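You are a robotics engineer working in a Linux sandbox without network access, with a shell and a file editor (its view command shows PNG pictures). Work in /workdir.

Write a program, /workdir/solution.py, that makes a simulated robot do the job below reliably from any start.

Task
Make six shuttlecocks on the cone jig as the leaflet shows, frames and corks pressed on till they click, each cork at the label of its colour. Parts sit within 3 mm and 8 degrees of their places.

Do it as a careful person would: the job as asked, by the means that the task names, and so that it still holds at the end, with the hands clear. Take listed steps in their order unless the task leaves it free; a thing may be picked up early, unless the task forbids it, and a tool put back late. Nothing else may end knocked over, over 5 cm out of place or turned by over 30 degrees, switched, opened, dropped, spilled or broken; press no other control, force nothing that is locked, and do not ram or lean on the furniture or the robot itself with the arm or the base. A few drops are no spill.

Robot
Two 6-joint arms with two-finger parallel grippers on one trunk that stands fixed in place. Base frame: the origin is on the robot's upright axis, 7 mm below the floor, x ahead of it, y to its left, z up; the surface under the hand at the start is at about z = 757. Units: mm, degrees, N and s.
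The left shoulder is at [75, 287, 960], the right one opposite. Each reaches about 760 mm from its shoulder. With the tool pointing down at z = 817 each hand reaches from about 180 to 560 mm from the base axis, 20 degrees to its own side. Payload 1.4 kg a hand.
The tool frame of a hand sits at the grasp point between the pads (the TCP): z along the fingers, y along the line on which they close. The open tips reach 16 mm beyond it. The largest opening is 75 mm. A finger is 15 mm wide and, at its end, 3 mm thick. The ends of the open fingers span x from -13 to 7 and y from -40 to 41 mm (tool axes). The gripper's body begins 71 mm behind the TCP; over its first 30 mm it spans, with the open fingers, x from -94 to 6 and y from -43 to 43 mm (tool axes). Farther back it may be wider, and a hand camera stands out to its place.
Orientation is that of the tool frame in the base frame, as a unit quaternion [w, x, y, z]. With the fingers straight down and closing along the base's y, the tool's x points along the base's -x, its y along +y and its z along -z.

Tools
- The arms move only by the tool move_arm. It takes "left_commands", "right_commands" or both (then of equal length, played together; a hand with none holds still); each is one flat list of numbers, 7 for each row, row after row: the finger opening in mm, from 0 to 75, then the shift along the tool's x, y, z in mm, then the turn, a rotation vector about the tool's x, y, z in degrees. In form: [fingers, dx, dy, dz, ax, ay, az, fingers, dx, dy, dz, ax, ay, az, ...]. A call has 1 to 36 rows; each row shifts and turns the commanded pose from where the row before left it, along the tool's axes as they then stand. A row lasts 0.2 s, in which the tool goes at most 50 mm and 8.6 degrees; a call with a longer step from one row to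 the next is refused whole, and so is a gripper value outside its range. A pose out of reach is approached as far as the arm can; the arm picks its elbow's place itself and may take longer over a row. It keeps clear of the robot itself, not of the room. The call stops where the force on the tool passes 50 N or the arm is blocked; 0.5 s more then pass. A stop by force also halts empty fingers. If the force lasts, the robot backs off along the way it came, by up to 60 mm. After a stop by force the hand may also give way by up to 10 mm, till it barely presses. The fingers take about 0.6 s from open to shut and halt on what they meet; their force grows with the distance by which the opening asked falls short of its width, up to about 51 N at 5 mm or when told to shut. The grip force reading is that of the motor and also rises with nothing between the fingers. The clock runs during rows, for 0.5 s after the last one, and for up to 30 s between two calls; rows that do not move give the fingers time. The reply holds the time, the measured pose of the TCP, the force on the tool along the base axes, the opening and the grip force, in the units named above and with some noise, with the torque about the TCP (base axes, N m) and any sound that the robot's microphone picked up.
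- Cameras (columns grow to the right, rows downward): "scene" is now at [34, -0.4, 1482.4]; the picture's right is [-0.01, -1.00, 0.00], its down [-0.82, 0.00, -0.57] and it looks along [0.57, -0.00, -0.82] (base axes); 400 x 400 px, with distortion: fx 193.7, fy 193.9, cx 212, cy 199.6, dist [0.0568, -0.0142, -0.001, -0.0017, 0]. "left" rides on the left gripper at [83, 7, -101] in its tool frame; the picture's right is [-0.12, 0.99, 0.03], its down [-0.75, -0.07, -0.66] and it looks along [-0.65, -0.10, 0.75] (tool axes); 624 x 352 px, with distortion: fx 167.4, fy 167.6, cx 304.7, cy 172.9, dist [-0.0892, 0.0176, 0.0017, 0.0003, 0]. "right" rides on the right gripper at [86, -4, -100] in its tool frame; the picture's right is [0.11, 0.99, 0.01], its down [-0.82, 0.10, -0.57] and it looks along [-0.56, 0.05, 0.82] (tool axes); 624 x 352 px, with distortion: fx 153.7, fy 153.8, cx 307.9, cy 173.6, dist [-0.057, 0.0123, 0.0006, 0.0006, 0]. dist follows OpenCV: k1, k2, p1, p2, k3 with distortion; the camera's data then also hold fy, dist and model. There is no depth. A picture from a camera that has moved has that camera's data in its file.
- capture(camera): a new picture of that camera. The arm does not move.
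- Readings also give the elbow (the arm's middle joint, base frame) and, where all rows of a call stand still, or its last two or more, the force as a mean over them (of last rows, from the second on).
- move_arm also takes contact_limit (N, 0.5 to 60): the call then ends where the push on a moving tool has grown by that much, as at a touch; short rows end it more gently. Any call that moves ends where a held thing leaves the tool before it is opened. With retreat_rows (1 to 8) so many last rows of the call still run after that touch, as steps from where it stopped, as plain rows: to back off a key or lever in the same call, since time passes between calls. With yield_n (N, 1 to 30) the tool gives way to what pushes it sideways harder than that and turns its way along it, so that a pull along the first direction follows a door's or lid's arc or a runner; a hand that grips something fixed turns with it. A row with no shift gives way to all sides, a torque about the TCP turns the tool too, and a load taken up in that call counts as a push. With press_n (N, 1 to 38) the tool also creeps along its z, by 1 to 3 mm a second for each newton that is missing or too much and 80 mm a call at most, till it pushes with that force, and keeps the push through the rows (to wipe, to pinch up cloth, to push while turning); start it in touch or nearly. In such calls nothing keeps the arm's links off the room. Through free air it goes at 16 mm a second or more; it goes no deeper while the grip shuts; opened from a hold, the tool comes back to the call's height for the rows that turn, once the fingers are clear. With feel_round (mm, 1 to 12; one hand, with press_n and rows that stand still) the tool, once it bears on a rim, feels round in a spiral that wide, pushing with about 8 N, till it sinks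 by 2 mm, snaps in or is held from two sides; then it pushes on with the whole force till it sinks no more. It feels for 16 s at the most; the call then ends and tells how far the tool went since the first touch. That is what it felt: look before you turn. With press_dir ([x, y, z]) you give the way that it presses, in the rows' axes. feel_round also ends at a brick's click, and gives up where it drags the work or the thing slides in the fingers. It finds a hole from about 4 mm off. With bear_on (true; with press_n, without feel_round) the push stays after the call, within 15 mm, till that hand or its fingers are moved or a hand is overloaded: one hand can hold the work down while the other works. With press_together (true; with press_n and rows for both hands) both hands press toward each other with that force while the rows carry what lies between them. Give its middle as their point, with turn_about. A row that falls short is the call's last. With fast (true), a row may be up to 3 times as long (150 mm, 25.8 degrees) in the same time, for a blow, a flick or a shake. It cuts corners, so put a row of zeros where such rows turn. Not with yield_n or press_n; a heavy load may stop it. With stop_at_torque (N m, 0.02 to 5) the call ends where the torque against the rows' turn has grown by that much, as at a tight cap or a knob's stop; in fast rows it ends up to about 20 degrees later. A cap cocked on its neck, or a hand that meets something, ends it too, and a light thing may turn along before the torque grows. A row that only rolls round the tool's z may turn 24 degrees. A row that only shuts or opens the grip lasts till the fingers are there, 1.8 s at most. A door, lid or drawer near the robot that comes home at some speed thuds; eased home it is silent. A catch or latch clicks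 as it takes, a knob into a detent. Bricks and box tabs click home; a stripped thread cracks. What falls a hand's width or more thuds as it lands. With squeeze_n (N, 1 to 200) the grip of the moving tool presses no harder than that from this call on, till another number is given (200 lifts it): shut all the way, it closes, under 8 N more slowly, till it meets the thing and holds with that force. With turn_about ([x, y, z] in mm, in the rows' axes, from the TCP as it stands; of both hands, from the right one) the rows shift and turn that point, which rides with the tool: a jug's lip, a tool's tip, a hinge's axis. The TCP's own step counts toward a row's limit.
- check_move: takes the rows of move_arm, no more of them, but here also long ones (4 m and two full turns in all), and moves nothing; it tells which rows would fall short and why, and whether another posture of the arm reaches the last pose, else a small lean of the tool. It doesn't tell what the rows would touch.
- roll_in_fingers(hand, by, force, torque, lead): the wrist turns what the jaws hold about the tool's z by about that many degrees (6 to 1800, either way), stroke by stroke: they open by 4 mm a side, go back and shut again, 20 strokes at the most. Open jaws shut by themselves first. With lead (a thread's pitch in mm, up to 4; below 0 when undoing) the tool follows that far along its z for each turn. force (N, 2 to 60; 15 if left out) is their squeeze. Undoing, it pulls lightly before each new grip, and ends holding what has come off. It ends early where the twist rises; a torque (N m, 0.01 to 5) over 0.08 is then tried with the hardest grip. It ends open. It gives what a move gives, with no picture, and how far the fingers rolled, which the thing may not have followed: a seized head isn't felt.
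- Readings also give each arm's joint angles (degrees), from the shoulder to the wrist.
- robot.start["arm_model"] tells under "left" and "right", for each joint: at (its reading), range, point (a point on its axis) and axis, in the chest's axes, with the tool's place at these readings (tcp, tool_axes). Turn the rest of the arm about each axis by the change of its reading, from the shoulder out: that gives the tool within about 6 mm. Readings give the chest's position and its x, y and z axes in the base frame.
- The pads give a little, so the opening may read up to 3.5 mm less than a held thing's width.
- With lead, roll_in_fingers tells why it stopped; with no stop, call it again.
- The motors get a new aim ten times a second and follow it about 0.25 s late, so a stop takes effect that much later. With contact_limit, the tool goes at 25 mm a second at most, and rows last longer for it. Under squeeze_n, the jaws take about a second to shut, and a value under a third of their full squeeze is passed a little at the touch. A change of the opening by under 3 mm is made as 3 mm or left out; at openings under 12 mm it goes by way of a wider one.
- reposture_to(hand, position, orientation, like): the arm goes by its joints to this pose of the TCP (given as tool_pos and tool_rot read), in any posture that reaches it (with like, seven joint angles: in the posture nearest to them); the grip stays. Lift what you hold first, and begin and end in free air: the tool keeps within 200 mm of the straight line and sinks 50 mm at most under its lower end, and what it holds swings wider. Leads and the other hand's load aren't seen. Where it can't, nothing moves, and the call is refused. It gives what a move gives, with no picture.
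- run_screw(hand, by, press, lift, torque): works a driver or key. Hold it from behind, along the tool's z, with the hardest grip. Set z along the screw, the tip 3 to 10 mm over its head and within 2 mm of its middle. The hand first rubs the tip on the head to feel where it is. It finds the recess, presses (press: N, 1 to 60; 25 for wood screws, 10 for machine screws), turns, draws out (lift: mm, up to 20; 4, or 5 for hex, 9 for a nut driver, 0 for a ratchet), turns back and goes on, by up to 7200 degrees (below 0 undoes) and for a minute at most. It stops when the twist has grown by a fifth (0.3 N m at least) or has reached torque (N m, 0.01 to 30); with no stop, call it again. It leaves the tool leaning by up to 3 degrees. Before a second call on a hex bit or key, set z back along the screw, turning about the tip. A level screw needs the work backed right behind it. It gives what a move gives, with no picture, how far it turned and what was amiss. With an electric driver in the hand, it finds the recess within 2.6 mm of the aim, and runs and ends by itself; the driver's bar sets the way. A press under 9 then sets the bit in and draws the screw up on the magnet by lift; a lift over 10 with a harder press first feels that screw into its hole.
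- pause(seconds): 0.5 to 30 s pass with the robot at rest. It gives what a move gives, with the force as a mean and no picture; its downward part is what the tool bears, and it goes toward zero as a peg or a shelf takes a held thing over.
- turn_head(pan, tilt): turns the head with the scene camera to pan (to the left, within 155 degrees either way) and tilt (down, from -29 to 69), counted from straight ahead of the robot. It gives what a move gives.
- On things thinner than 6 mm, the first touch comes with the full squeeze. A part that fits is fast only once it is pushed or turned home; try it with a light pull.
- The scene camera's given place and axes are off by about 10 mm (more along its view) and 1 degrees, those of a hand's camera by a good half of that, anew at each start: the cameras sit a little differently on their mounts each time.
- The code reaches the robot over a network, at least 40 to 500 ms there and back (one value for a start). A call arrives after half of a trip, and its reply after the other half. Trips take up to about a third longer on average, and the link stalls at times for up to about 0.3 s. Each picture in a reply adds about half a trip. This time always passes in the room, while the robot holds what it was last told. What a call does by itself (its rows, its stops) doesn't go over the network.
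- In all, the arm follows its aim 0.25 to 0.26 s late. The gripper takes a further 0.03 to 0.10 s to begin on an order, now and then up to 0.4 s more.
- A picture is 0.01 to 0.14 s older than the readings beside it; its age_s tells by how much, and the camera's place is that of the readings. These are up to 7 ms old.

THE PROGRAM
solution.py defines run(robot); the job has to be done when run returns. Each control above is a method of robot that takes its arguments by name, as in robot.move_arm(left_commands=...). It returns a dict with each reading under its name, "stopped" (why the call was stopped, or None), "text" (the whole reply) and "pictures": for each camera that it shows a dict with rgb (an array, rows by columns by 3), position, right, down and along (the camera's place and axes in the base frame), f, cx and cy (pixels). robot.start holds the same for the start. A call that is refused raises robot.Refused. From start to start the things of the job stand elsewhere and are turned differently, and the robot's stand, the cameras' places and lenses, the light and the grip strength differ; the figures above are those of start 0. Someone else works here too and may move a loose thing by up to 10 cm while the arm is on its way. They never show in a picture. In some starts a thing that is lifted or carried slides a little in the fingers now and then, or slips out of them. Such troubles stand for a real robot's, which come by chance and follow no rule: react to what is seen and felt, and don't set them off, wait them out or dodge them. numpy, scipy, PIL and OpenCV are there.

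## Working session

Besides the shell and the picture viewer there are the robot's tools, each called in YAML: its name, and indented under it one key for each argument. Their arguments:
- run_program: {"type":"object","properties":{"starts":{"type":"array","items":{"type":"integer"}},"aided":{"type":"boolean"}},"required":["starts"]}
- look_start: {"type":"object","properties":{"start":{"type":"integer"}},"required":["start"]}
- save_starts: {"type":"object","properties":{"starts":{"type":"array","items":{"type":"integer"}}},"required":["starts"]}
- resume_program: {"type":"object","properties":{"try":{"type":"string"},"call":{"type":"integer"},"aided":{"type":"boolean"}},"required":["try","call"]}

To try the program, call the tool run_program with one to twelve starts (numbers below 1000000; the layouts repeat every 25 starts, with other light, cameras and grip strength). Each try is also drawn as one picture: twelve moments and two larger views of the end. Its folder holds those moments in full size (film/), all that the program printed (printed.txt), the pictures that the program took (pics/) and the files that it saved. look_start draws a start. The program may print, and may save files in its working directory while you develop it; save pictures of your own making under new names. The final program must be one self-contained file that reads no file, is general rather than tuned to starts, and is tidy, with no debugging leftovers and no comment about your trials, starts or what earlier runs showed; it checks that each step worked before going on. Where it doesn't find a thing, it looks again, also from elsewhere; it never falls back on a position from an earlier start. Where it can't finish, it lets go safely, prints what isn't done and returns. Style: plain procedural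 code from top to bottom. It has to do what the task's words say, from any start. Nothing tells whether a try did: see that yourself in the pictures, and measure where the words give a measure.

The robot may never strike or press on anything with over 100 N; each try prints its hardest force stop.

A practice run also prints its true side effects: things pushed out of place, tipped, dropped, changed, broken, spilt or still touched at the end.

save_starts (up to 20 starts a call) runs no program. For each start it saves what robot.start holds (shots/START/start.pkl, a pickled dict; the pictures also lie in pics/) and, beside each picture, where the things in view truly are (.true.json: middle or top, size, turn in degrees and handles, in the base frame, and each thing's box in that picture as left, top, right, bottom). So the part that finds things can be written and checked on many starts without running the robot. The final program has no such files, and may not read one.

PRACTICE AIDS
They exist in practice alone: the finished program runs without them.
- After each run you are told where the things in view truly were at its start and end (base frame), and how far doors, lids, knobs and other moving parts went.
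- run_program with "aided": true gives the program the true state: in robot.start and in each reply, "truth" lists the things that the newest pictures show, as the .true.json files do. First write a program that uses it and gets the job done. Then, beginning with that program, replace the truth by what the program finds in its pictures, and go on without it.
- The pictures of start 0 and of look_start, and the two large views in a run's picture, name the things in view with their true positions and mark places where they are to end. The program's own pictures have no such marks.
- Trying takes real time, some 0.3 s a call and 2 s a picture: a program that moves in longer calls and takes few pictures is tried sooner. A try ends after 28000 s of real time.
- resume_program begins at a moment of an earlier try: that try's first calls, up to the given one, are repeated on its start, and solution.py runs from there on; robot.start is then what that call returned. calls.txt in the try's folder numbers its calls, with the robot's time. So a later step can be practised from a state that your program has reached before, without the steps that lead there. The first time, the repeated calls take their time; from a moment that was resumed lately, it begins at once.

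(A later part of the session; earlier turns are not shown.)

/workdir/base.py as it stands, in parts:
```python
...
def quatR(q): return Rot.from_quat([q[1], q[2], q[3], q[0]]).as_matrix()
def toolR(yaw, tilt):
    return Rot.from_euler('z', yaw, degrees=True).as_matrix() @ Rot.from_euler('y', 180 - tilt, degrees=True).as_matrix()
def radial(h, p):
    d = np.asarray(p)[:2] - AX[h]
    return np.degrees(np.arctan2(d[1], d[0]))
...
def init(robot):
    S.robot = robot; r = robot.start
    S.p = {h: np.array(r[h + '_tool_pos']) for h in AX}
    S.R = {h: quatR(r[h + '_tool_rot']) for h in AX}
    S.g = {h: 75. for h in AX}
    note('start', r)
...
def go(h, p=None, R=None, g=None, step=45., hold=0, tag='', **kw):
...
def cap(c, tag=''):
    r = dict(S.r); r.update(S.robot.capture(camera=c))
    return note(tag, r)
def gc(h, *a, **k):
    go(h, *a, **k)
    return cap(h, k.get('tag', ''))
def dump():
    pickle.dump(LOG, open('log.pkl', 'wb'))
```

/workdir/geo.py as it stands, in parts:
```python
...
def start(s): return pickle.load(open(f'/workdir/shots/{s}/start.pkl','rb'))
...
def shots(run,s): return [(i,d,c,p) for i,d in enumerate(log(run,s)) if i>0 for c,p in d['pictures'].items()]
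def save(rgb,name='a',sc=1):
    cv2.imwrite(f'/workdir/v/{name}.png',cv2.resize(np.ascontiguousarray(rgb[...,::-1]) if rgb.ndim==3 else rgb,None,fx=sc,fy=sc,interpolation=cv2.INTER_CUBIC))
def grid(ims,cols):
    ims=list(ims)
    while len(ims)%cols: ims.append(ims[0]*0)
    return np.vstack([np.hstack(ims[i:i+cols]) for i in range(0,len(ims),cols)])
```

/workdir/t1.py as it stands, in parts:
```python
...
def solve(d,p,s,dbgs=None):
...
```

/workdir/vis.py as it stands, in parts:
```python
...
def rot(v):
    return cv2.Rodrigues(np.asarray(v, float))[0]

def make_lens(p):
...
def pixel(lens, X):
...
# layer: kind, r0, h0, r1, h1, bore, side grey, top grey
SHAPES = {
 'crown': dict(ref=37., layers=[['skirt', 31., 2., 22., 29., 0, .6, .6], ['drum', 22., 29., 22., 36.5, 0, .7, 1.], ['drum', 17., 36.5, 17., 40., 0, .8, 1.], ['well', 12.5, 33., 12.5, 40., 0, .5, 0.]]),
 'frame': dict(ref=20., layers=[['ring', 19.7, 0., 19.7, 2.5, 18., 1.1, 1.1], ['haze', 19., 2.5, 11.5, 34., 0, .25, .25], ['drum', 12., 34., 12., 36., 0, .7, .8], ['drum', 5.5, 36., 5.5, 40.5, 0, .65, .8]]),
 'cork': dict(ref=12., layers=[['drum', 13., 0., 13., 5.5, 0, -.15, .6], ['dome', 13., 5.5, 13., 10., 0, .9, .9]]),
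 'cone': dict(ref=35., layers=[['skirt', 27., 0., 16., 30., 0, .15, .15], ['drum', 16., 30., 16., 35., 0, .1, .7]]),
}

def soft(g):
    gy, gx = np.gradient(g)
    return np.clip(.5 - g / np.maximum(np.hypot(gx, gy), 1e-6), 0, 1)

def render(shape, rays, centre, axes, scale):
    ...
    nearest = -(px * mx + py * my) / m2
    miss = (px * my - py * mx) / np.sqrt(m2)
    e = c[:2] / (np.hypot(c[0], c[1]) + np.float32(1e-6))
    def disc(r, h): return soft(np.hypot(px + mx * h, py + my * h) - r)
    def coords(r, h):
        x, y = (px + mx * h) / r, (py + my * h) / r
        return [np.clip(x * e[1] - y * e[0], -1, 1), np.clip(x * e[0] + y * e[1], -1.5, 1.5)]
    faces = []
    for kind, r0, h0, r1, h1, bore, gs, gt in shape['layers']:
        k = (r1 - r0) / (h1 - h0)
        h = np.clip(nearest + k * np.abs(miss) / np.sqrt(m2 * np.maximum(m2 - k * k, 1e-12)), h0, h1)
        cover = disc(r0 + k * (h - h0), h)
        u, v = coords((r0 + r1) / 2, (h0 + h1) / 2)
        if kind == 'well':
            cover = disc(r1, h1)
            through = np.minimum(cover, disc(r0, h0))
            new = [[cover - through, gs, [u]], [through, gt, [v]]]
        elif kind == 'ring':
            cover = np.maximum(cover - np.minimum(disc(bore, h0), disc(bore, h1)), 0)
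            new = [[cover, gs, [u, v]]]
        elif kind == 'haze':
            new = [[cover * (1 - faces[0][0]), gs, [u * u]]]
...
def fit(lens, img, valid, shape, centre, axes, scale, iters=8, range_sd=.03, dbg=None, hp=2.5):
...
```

View /workdir/v/a.png

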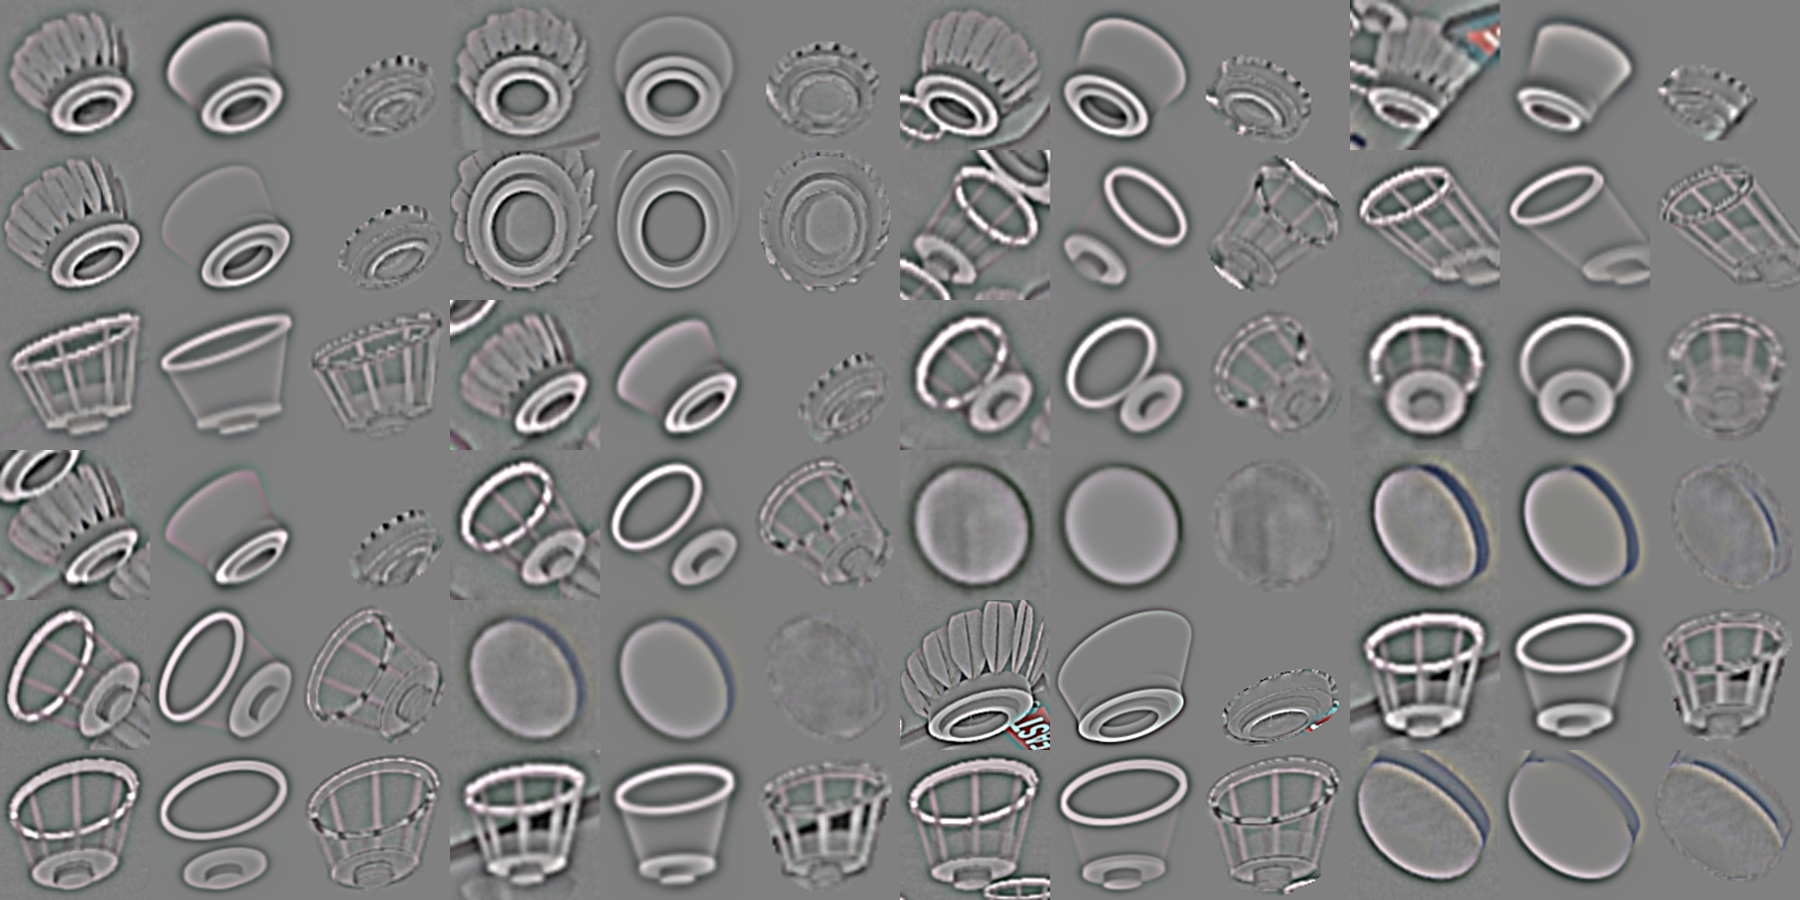

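```bash
cd /workdir; cat > t2.py <<'E'
from t1 import *
import copy
def scale_of(d):
    U={'feather crown':(63.3,40.0),'nylon frame':(39.45,40.45)}
    lo,hi=0,9
    for t in d['truth']:
        u=U.get(t['name'],(25.9,23.0))
        for a,b in zip(t['size'][1:],u): lo=max(lo,(a-.5)/b); hi=min(hi,(a+.5)/b)
    return (lo+hi)/2
if __name__=='__main__':
    V=[]
    for run,st in [('005',1)]+[('006',s) for s in range(8)]:
        for i,d,c,p in shots(run,st):
            if d['tag'] in('frame','cork','crown','survey','jig'):
                s=scale_of(d); r=solve(d,p,s)
                if r is None: print(run,st,i,'fail'); continue
                R,o,e,new,lens=r
                V.append(dict(run=run,st=st,i=i,cam=c,R=R,o=o,e=e,obs=new,s=s,d=d,p=p))
        print(run,st,round(s,3),[(len(v['e']),float((np.median(v['e'])*160).round(2))) for v in V if v['run']==run and v['st']==st])
    pickle.dump(V,open('V.pkl','wb'))
E
python3 t2.py
cat > t3.py <<'E'
from t2 import *
V=pickle.load(open('V.pkl','rb'))
LN={}
for v in V:
    k=(v['st'],v['cam'])
    if k not in LN: LN[k]=make_lens(v['p'])
    v['lens']=LN[k]
valid=np.ones((352,624),bool)
P={'crown':([22,29,36.5,17,17,12.5,33,22.,31.],lambda q:dict(ref=37.,layers=[['skirt',q[8],2.,q[7],q[1],0,.6,.6],['drum',q[0],q[1],q[0],q[2],0,.7,1.],['drum',q[3],q[2],q[4],40.,0,.8,1.],['well',q[5],q[6],q[5],40.,0,.5,0.]])),
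'frame':([19.7,2.5,18,12,12,32,36,5.5,40.4],lambda q:dict(ref=20.,layers=[['ring',q[0],0.,q[0],q[1],q[2],1.1,1.1],['haze',19.,2.5,11.5,34.,0,.25,.25],['drum',q[3],q[5],q[4],q[6],0,.7,.8],['drum',q[7],q[6],q[7],q[8],0,.65,.8]])),
'cork':([13,5.5,13,10],lambda q:dict(ref=12.,layers=[['drum',q[0],0.,q[0],q[1],0,-.15,.6],['dome',q[2],q[1],q[2],q[3],0,.9,.9]]))}
rng=np.random.default_rng(0)
for kind,(q0,mk) in P.items():
    S=[(v,X) for v in V if len(v['e'])>=7 and np.median(v['e'])<.002 for k,X,c,sc in v['obs'] if k==kind and np.linalg.norm(c)<215 and sc>.7]
    S=[S[j] for j in rng.permutation(len(S))[:30]]
    def resid(q,masks=None):
        out=[];M=[]
        for n,(v,X) in enumerate(S):
            sh=mk([float(a) for a in q]); dbg={}
            c=(X+[0,0,sh['ref']*v['s']]-v['o'])@v['R']
            f=fit(v['lens'],v['p']['rgb'].astype(np.float32),valid,sh,c,v['R'].T,v['s'],range_sd=1e-4,dbg=dbg)
            full=np.zeros((352,624),np.float32); full[dbg['win']]=(dbg['data']-dbg['model'])[...,0]
            m=np.zeros((352,624),bool); m[dbg['win']]=dbg['use']
            if masks: m,w=masks[n]
            else: w=1/np.sqrt(full[m]**2+4*np.median(full[m]**2))
            M.append((m,w)); out.append(full[m]*w)
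        return np.concatenate(out),M
    q=np.array(q0,float)
    for it in range(7):
        r,M=resid(q); J=np.stack([(resid(q+e*.15,M)[0]-r)/.15 for e in np.eye(len(q))],1)
        q=q+np.clip(-1.5*np.linalg.solve(J.T@J+np.eye(len(q))*10,J.T@r),-1.5,1.5)
        if it>=5: print(kind,len(S),q.round(2))
E
python3 t3.py
```

```text
005 1 13 fail
005 1 1.044 [(13, 0.13), (14, 0.18), (12, 0.16), (8, 0.1), (10, 0.12), (8, 0.11), (15, 0.14), (13, 0.16), (9, 0.12), (5, 0.12), (7, 0.09), (7, 0.29)]
006 0 0.994 [(11, 0.13), (11, 0.15), (7, 0.15), (7, 0.06), (11, 0.15), (12, 0.18), (5, 0.14), (13, 0.15), (7, 0.16), (6, 0.11), (4, 0.03), (13, 0.2), (13, 0.14), (5, 0.12)]
006 1 13 fail
006 1 19 fail
006 1 26 fail
006 1 28 fail
006 1 1.044 [(13, 0.11), (14, 0.15), (6, 0.07), (9, 0.1), (15, 0.14), (15, 0.12), (9, 0.1), (14, 0.13), (13, 0.14), (7, 0.15)]
006 2 13 fail
006 2 19 fail
006 2 1.051 [(12, 0.12), (11, 0.11), (4, 0.06), (11, 0.17), (11, 0.13), (14, 0.15), (10, 0.13), (7, 0.09), (8, 0.13), (13, 0.13), (13, 0.18), (10, 0.14)]
006 3 19 fail
006 3 26 fail
006 3 28 fail
006 3 0.948 [(13, 0.13), (12, 0.14), (9, 0.1), (4, 0.03), (9, 0.13), (12, 0.11), (11, 0.13), (8, 0.08), (11, 0.17), (10, 0.22), (5, 0.18)]
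006 4 0.939 [(16, 0.12), (11, 0.16), (10, 0.15), (5, 0.09), (14, 0.14), (15, 0.15), (4, 0.07), (16, 0.08), (13, 0.15), (10, 0.15), (10, 0.13), (12, 0.09), (14, 0.15), (9, 0.15)]
006 5 0.931 [(15, 0.13), (13, 0.13), (13, 0.17), (6, 0.13), (13, 0.15), (13, 0.14), (7, 0.09), (15, 0.19), (9, 0.26), (6, 0.06), (9, 0.11), (14, 0.22), (13, 0.16), (14, 0.15)]
006 6 0.974 [(16, 0.13), (13, 0.16), (10, 0.08), (5, 0.03), (14, 0.13), (16, 0.18), (6, 0.27), (16, 0.15), (11, 0.1), (7, 0.06), (4, 0.07), (15, 0.14), (13, 0.2), (8, 0.2)]
006 7 28 fail
006 7 0.954 [(12, 0.08), (13, 0.12), (9, 0.14), (6, 0.1), (14, 0.12), (13, 0.15), (4, 0.01), (13, 0.13), (6, 0.07), (4, 0.01), (9, 0.21), (13, 0.18), (6, 0.14)]
crown 15 [21.52 27.65 36.61 17.16 17.25 12.27 32.32 22.18 33.63]
crown 15 [21.41 27.66 36.59 17.01 17.26 12.2  32.41 22.02 33.78]
frame 15 [19.83  2.74 17.58 12.74 12.26 33.63 34.49  5.56 40.74]
frame 15 [19.83  2.77 17.57 12.8  12.26 33.62 34.48  5.56 40.77]
cork 14 [13.46  5.75 13.18  9.86]
cork 14 [13.46  5.7  13.19  9.85]
```

```bash
cd /workdir; python3 - <<'E'
import re
s=open('vis.py').read()
a=s.index('SHAPES = {'); b=s.index('def soft')
s=s[:a]+'''SHAPES = {
 'crown': dict(ref=37., layers=[['skirt', 32., 2., 22., 27.7, 0, .6, .6], ['drum', 21.4, 27.7, 21.4, 36.6, 0, .7, 1.], ['drum', 17.1, 36.6, 17.1, 40., 0, .8, 1.], ['well', 12.2, 32.4, 12.2, 40., 0, .5, 0.]]),
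 'frame': dict(ref=20., layers=[['ring', 19.8, 0., 19.8, 2.8, 17.6, 1.1, 1.1], ['haze', 19., 2.5, 12.3, 34., 0, .25, .25], ['skirt', 13.6, 27.5, 12.3, 34.5, 0, .55, .55], ['drum', 12.4, 34., 12.3, 34.5, 0, .7, .8], ['drum', 5.55, 34.5, 5.55, 40.6, 0, .65, .8]]),
 'cork': dict(ref=12., layers=[['drum', 13.4, 0., 13.4, 5.7, 0, -.15, .6], ['dome', 13.15, 5.7, 13.15, 9.85, 0, .9, .9]]),
 'cone': dict(ref=35., layers=[['skirt', 27., 0., 16., 30., 0, .15, .15], ['drum', 16., 30., 16., 35., 0, .1, .7]]),
}

'''+s[b:]
open('vis.py','w').write(s)
E
cat > t4.py <<'E'
from t2 import *
V=pickle.load(open('V.pkl','rb'))
ims=[]
for st in (1,5,2):
  for dz in (10,37):
    v=[v for v in V if v['st']==st and v['run']=='006' and v['cam']=='left'][1]
    lens=make_lens(v['p']); z=v['d']['truth'][0]['foot_top_z'][0]+dz
    X,Y=np.meshgrid(np.arange(660,320,-.66667),np.arange(220,-160,-.66667),indexing='ij')
    uv=pixel(lens,(np.stack([X,Y,X*0+z],-1)-v['o'])@v['R']).astype(np.float32)
    ims.append(cv2.remap((255*(v['p']['rgb']/255.)**.7).astype(np.uint8),uv[...,0],uv[...,1],cv2.INTER_CUBIC))
save(grid(ims[::2]+ims[1::2],3))
E
python3 t4.py
```

```text
(no output)
```

View /workdir/v/a.png

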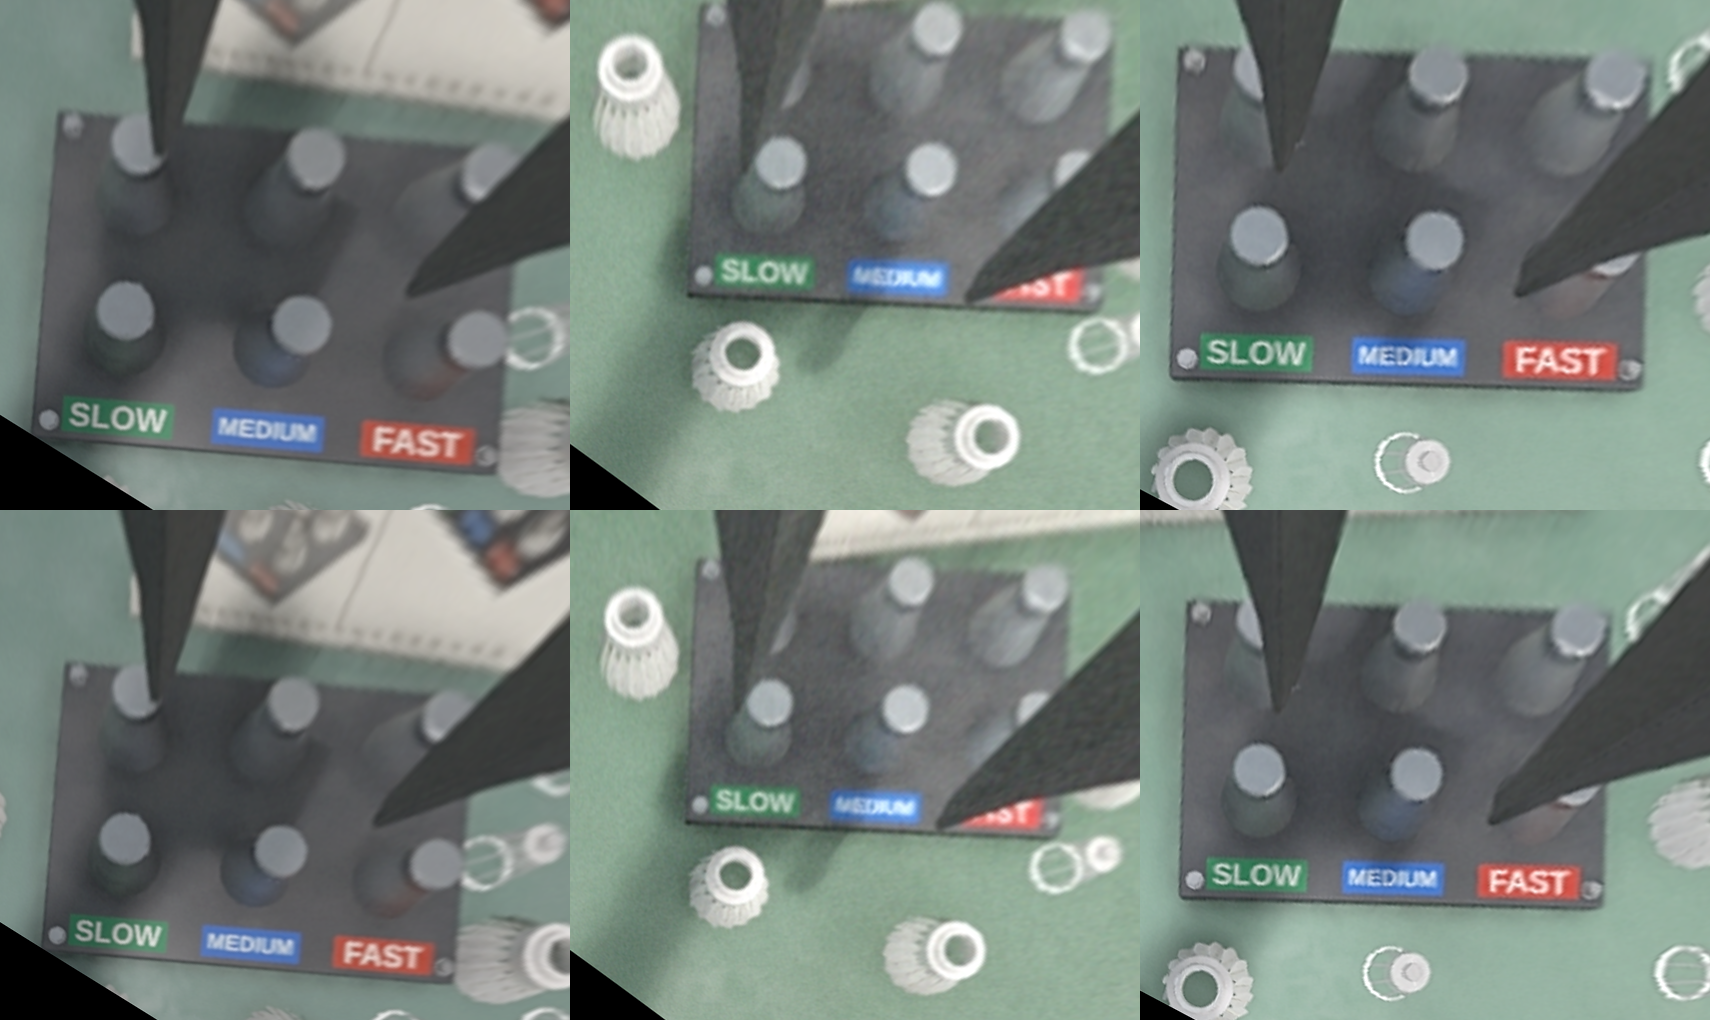

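```bash
cd /workdir; python3 - <<'E'
s=open('vis.py').read()
s=s.replace("""    for kind, r0, h0, r1, h1, bore, gs, gt in shape['layers']:
""","""    for kind, r0, h0, r1, h1, bore, gs, gt in shape['layers']:
        if kind == 'label':
            def box(a, b): return soft(px - a) * soft(-px - a) * soft(np.abs(py) - b)
            text = box(7, 31)
            return [[box(11.5, 36) - text, gs, [py / 36]], [text, gt, [py / 36]]]
""")
s=s.replace(""" 'cone': dict""",""" 'label': dict(ref=0., layers=[['label', 37., 0., 37., 0., 0, .5, .7]]),
 'cone': dict""")
open('vis.py','w').write(s)
E
cat > t5.py <<'E'
from t2 import *
V=pickle.load(open('V.pkl','rb'))
valid=np.ones((352,624),bool)
for st,(bx,by,yaw) in {1:(373,41.5,-4.8),5:(475,1.5,-2.3),2:(422,41,-1.5)}.items():
    vs=[v for v in V if v['st']==st and len(v['e'])>=8]; s=vs[0]['s']; z=vs[0]['d']['truth'][0]['foot_top_z'][0]
    Rj=rot([0,0,np.radians(yaw)]); B=np.array([bx,by,z])
    for v in vs: v['lens']=make_lens(v['p'])
    out=[]
    for k,loc in [('label',[0,y,8]) for y in (96,0,-96)]+[('cone',[x,y,41]) for x in (57,150) for y in (96,0,-96)]:
        X=B+Rj@loc*s
        for it in range(3):
            A=np.zeros((3,3)); b=np.zeros(3); n=0; rr=[]
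            for v in vs:
                c=(X-v['o'])@v['R']
                if np.linalg.norm(c)>380: continue
                img=v['p']['rgb'].astype(np.float32)
                if k=='label': img=img-img.mean(2,keepdims=True)
                f=fit(v['lens'],img,valid,SHAPES[k],c,v['R'].T@Rj,s)
                if f and f['score']>(.6 if k=='cone' else .4) and f['seen']>.9:
                    d=v['R']@f['c']; rr.append(np.linalg.norm(d)/np.linalg.norm(c)); d/=np.linalg.norm(d); M=np.eye(3)-np.outer(d,d)
                    w=1/(1+np.linalg.norm(M@(X-v['o']))**2/(25 if it==0 else 1)); A+=M*w; b+=M@v['o']*w; n+=1
            if n>=2: X=np.linalg.solve(A,b)
        print(st,k,n,((X-B)@Rj/s).round(1),np.median(rr).round(3))
E
python3 t5.py; python3 -c "
from geo import *
for s in (0,1,2):
  for h in ('left','right'):
    m=start(s)['arm_model'][h]
    from vis import rot
    # fold back to zero
    P=np.array(m['point']);A=np.array(m['axis']);t=np.array(m['tcp']);R=np.array(m['tool_axes']).T
    q0=[0,0,0,90,90,90,0]
    for j in (6,5,4,3,1,0):
        M=rot(A[j]/np.linalg.norm(A[j])*np.radians(q0[j]-m['at'][j])); t=M@(t-P[j])+P[j]; R=M@R
        P[j+1:]=(P[j+1:]-P[j])@M.T+P[j]; A[j+1:]=A[j+1:]@M.T
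    print(h,P[[0,1,3,4,5,6]].round(1).tolist(),t.round(1),np.diag(R).round(4),R[0,1].round(3),R[0,2].round(3), A[[0,1,3,4,5,6]].round(2).tolist() if s==0 else '')
"
```

```text
1 label 10 [-0.1 96.3 12.5] 1.026
1 label 12 [-0.   1.8 12.7] 1.026
1 label 14 [  0.1 -93.   12.7] 1.016
1 cone 9 [52.9 96.5 46.6] 1.043
1 cone 10 [52.9  1.7 46.1] 1.013
1 cone 7 [ 53.  -93.   45.9] 1.022
1 cone 2 [142.1  96.2  46.6] 1.024
1 cone 8 [142.8   1.2  45.4] 1.014
1 cone 1 [150. -96.  41.] 1.037
5 label 3 [-0.2 95.9 12.5] 1.017
5 label 6 [-0.6  1.4 12.5] 1.014
5 label 5 [ -0.9 -93.8  12.5] 1.011
5 cone 2 [54.7 94.7 42.7] 1.008
5 cone 5 [52.1  0.3 45.9] 0.997
5 cone 4 [ 52.  -94.1  45.8] 1.005
5 cone 1 [150.  96.  41.] 1.048
5 cone 2 [142.1  -0.5  45.1] 1.012
5 cone 4 [141.8 -95.   45.2] 0.999
2 label 3 [-0.4 96.7 12.3] 1.019
2 label 4 [-0.3  1.7 12.5] 1.016
2 label 6 [ -0.3 -93.5  12.7] 1.017
2 cone 1 [57. 96. 41.] 1.005
2 cone 3 [52.6  1.  46. ] 1.017
2 cone 3 [ 52.1 -94.2  46.8] 1.005
2 cone 0 [150.  96.  41.] nan
2 cone 1 [150.   0.  41.] 0.995
2 cone 1 [150. -96.  41.] 0.997
left [[60.0, 300.0, -40.9], [80.0, 300.0, 0.0], [80.0, 299.9, 264.0], [325.0, 299.9, 324.0], [364.6, 300.0, 250.1], [325.0, 300.0, 214.7]] [281.  300.1  83.7] [-1.  1. -1.] 0.0 0.0 [[0.0, 0.0, -1.0], [0.0, 1.0, 0.0], [0.0, 1.0, 0.0], [0.0, 1.0, 0.0], [1.0, -0.0, 0.0], [-0.0, -0.0, 1.0]]
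right [[60.0, -300.0, -40.9], [80.0, -299.9, 0.0], [80.0, -299.9, 264.0], [325.0, -300.0, 324.0], [364.6, -300.0, 250.0], [325.0, -299.9, 214.7]] [ 280.9 -299.9   83.6] [-1.  1. -1.] -0.0 -0.0 [[0.0, 0.0, 1.0], [-0.0, 1.0, 0.0], [-0.0, 1.0, -0.0], [-0.0, 1.0, -0.0], [-1.0, -0.0, 0.0], [-0.0, -0.0, -1.0]]
left [[60.0, 300.0, -40.9], [80.0, 299.9, 0.0], [80.0, 300.0, 264.0], [325.0, 300.0, 324.0], [364.5, 300.0, 249.9], [325.0, 300.0, 214.7]] [281.  300.   83.7] [-1.  1. -1.] 0.0 -0.0 
right [[60.0, -300.0, -40.9], [80.0, -300.0, 0.0], [80.0, -300.0, 264.0], [325.0, -300.0, 324.0], [364.5, -300.0, 250.0], [325.0, -300.0, 214.7]] [ 281.  -300.    83.7] [-1.  1. -1.] -0.0 0.0 
left [[60.0, 300.0, -40.9], [80.0, 299.9, 0.0], [80.0, 300.0, 264.0], [325.1, 300.0, 324.0], [364.5, 300.0, 250.0], [325.0, 300.0, 214.7]] [281.1 300.1  83.7] [-1.  1. -1.] -0.0 -0.0 
right [[60.0, -300.0, -40.9], [80.0, -300.0, 0.0], [80.0, -300.0, 264.0], [325.0, -300.0, 324.1], [364.5, -300.1, 250.0], [325.0, -300.0, 214.8]] [ 280.9 -300.    83.7] [-1.  1. -1.] -0.0 -0.0 
numpy/_core/fromnumeric.py:3860: RuntimeWarning: Mean of empty slice.
  return _methods._mean(a, axis=axis, dtype=dtype,
numpy/_core/_methods.py:144: RuntimeWarning: invalid value encountered in scalar divide
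  ret = ret.dtype.type(ret / rcount)
```

```bash
cd /workdir; cat > t6.py <<'E'
from t2 import *
from base import quatR
ims=[]
for h in ('left','right'):
  for st in (0,3,5):
    S=[(d,p) for i,d,c,p in shots('006',st) if c==h and d[h+'_opening']>74]
    d,p=S[0]; lens=make_lens(p)
    im=np.max([p['rgb'] for d,p in S],0)
    Rt=quatR(d[h+'_tool_rot']); Rm=Rt.T@Rc(p); tm=Rt.T@(p['position']-d[h+'_tool_pos'])
    Z,Y=np.meshgrid(np.arange(-75,30,.2),np.arange(62,-62,-.2),indexing='ij')
    uv=pixel(lens,(np.stack([Z*0,Y,Z],-1)-tm)@Rm).astype(np.float32)
    o=cv2.remap((255*(im/255.)**.6).astype(np.uint8),uv[...,0],uv[...,1],cv2.INTER_CUBIC)
    for y in (37.5,0,-37.5):
        for z in (0,16): cv2.drawMarker(o,(int((62-y)*5),int((z+75)*5)),(255,0,0),0,9)
    ims.append(o); print(h,st,tm.round(1))
save(grid(ims,3))
E
python3 t6.py
cat > e3.py <<'E'
def run(robot):
    global print
    print=lambda *a,**k:None
    init(robot)
    rng=np.random.default_rng(1)
    park={'left':[260,320,1060],'right':[260,-400,1060]}
    for h in park: go(h,park[h],toolR(radial(h,park[h]),10))
    for h,sg in (('left',1),('right',-1)):
        for n in range(26):
            t=rng.choice([0,0,15,30,40]); r=rng.uniform(230+t*4,420+t*3.5); a=np.radians(rng.uniform(-5,35))
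            p=[60+r*np.cos(a),(300-r*np.sin(a))*sg,rng.uniform(870,920)+t]
            gc(h,p,toolR(radial(h,p)+rng.uniform(-45,25)*sg*(1-t/60),t),hold=2,tag='survey')
        p=np.array([450,100*sg,870.]); R=toolR(radial(h,p),10)
        gc(h,p,R,hold=2,tag='fric')
        for ax in (2,0,1):
            e=toolR(radial(h,p),0)[:,ax]
            for k,dd in enumerate((1,2,3,4,6,5,4,3,2,1,0,-2,-6,-3,0)):
                go(h,p+e*dd,R,tag='fric')
                if k in (4,12): cap(h,'fric')
        go(h,park[h],toolR(radial(h,park[h]),10))
    dump()
E
cat base.py e3.py > solution.py
```

```text
left 0 [  84.2    7.4 -100.3]
left 3 [ 81.    3.  -98.3]
left 5 [  88.2   14.5 -103.7]
right 0 [ 84.6  -3.3 -99.6]
right 3 [ 82.8  -2.8 -99.4]
right 5 [  79.1   -4.4 -100.9]
```

View /workdir/v/a.png

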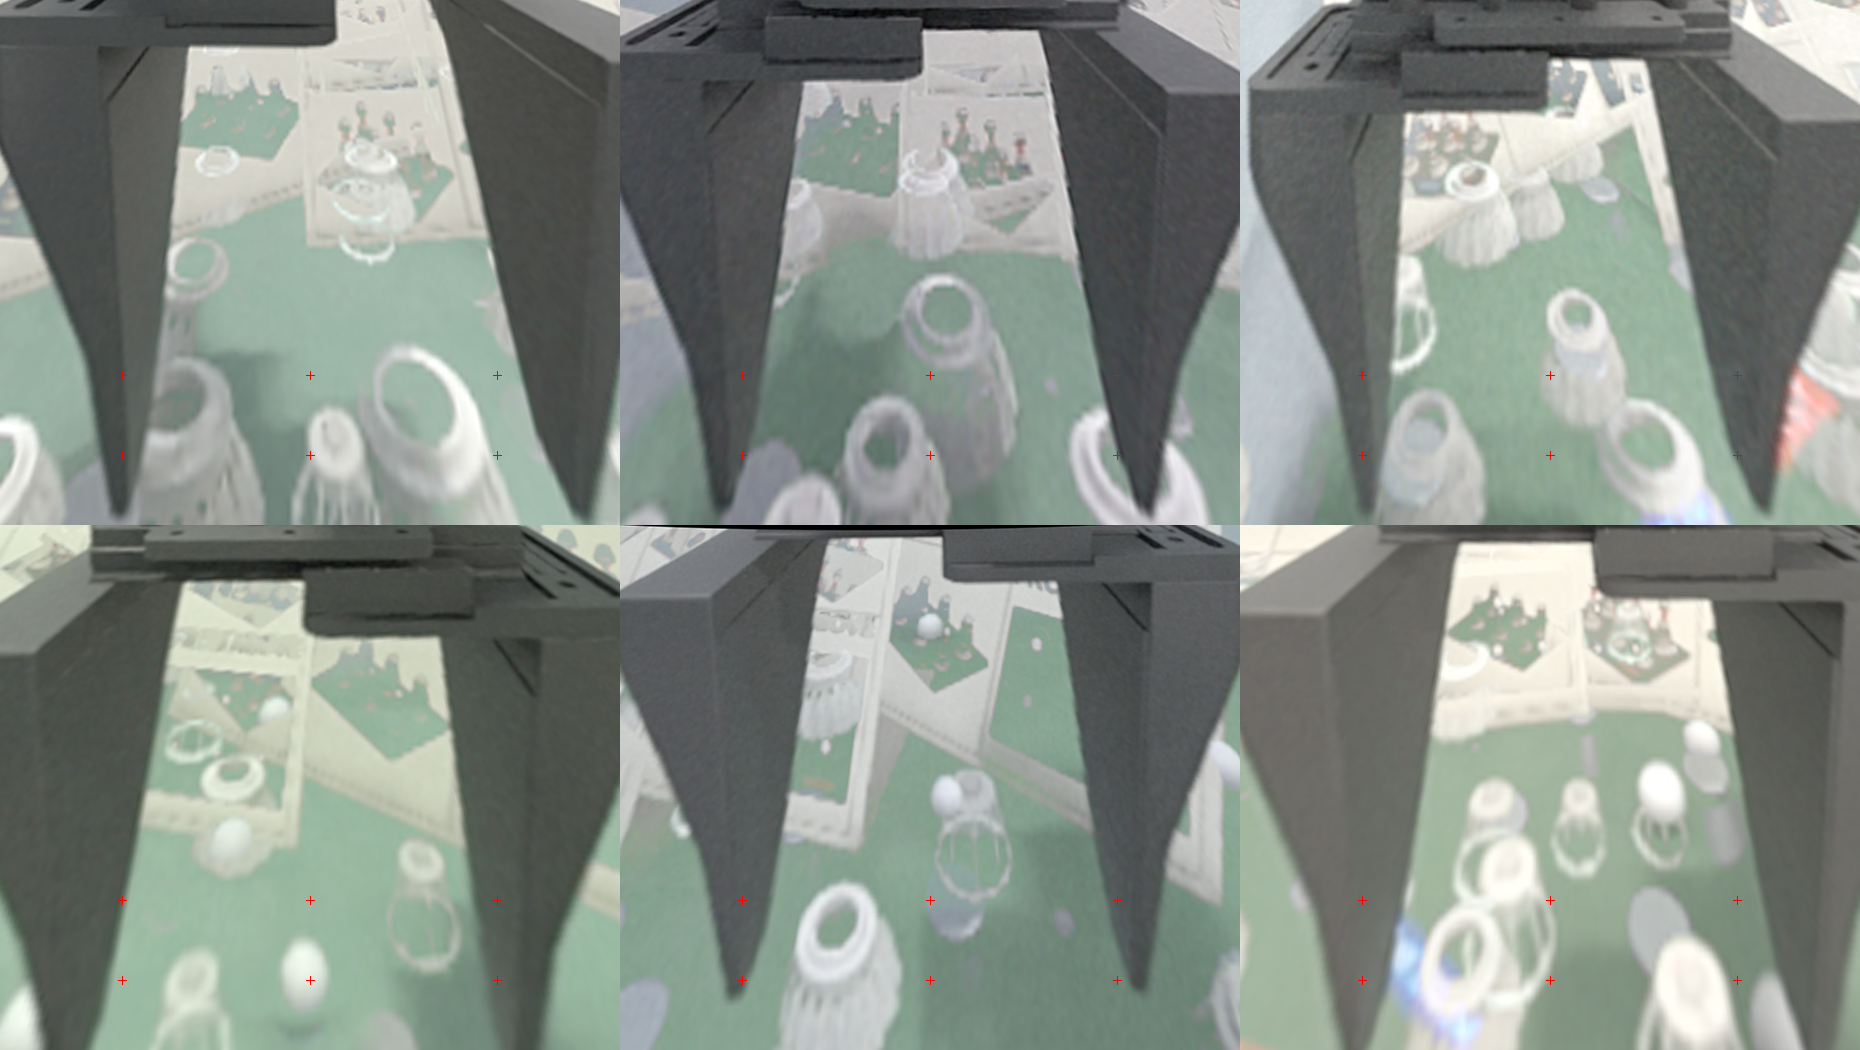

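run_program:
  starts: [4,6]
  aided: true

```text
start 4: the program ran to its end; ended at 218 s after 214 calls; force stops 0; side effects: none; picture: runs/007_start4/film.png
truly, at the start (base frame, mm): feather crown middle [342.0, 232.0, 769.0], turned -137.0 degrees; feather crown middle [434.0, 405.0, 769.0], turned 128.0 degrees; feather crown middle [623.0, -128.0, 769.0], turned -147.0 degrees; feather crown middle [529.0, -233.0, 769.0], turned 124.0 degrees; feather crown middle [500.0, 261.0, 769.0], turned 160.0 degrees; feather crown middle [641.0, 205.0, 769.0], turned 84.0 degrees; nylon frame middle [322.0, -76.0, 769.0], turned -96.0 degrees; green-striped cork middle [417.0, -258.0, 761.0], turned -12.0 degrees; nylon frame middle [303.0, -152.0, 769.0], turned -116.0 degrees; green-striped cork middle [357.0, -312.0, 761.0], turned 9.0 degrees; nylon frame middle [398.0, -93.0, 769.0], turned 178.0 degrees; blue-striped cork middle [593.0, -252.0, 761.0], turned -17.0 degrees; nylon frame middle [448.0, -111.0, 769.0], turned -39.0 degrees; blue-striped cork middle [698.0, -297.0, 761.0], turned -3.0 degrees; nylon frame middle [316.0, 44.0, 769.0], turned -56.0 degrees; red-striped cork middle [528.0, -315.0, 761.0], turned -171.0 degrees
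truly, at the end (base frame, mm): feather crown middle [342.0, 232.0, 769.0], turned -137.0 degrees; feather crown middle [434.0, 405.0, 769.0], turned 128.0 degrees; feather crown middle [623.0, -128.0, 769.0], turned -147.0 degrees; feather crown middle [529.0, -233.0, 769.0], turned 124.0 degrees; feather crown middle [500.0, 261.0, 769.0], turned 160.0 degrees; feather crown middle [641.0, 205.0, 769.0], turned 84.0 degrees; nylon frame middle [322.0, -76.0, 769.0], turned -96.0 degrees; green-striped cork middle [417.0, -258.0, 761.0], turned -12.0 degrees; nylon frame middle [303.0, -152.0, 769.0], turned -116.0 degrees; green-striped cork middle [357.0, -312.0, 761.0], turned 9.0 degrees; nylon frame middle [398.0, -93.0, 769.0], turned 178.0 degrees; blue-striped cork middle [593.0, -252.0, 761.0], turned -17.0 degrees; nylon frame middle [448.0, -111.0, 769.0], turned -39.0 degrees; blue-striped cork middle [698.0, -297.0, 761.0], turned -3.0 degrees; nylon frame middle [316.0, 44.0, 769.0], turned -56.0 degrees; red-striped cork middle [528.0, -315.0, 761.0], turned -171.0 degrees

start 6: the program ran to its end; ended at 229 s after 214 calls; force stops 0; side effects: none; picture: runs/007_start6/film.png
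truly, at the start (base frame, mm): feather crown middle [344.0, -230.0, 764.0], turned -80.0 degrees; feather crown middle [331.0, 277.0, 764.0], turned -169.0 degrees; feather crown middle [408.0, 245.0, 764.0], turned -140.0 degrees; feather crown middle [442.0, 347.0, 764.0], turned 11.0 degrees; feather crown middle [516.0, 305.0, 764.0], turned -144.0 degrees; feather crown middle [471.0, -198.0, 764.0], turned -158.0 degrees; nylon frame middle [275.0, -27.0, 765.0], turned 143.0 degrees; green-striped cork middle [498.0, -313.0, 756.0], turned -125.0 degrees; nylon frame middle [303.0, -133.0, 765.0], turned -94.0 degrees; green-striped cork middle [335.0, -368.0, 756.0], turned 103.0 degrees; nylon frame middle [403.0, -144.0, 765.0], turned -67.0 degrees; blue-striped cork middle [422.0, -317.0, 756.0], turned 162.0 degrees; nylon frame middle [326.0, 103.0, 765.0], turned 160.0 degrees; blue-striped cork middle [634.0, -322.0, 756.0], turned 151.0 degrees; nylon frame middle [553.0, -151.0, 765.0], turned -148.0 degrees; red-striped cork middle [499.0, -491.0, 756.0], turned 43.0 degrees
truly, at the end (base frame, mm): feather crown middle [344.0, -230.0, 764.0], turned -80.0 degrees; feather crown middle [331.0, 277.0, 764.0], turned -169.0 degrees; feather crown middle [408.0, 245.0, 764.0], turned -140.0 degrees; feather crown middle [442.0, 347.0, 764.0], turned 11.0 degrees; feather crown middle [516.0, 305.0, 764.0], turned -144.0 degrees; feather crown middle [471.0, -198.0, 764.0], turned -158.0 degrees; nylon frame middle [275.0, -27.0, 765.0], turned 143.0 degrees; green-striped cork middle [498.0, -313.0, 756.0], turned -125.0 degrees; nylon frame middle [303.0, -133.0, 765.0], turned -94.0 degrees; green-striped cork middle [335.0, -368.0, 756.0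], turned 103.0 degrees; nylon frame middle [403.0, -144.0, 765.0], turned -67.0 degrees; blue-striped cork middle [422.0, -317.0, 756.0], turned 162.0 degrees; nylon frame middle [326.0, 103.0, 765.0], turned 160.0 degrees; blue-striped cork middle [634.0, -322.0, 756.0], turned 151.0 degrees; nylon frame middle [553.0, -151.0, 765.0], turned -148.0 degrees; red-striped cork middle [499.0, -491.0, 756.0], turned 43.0 degrees
```

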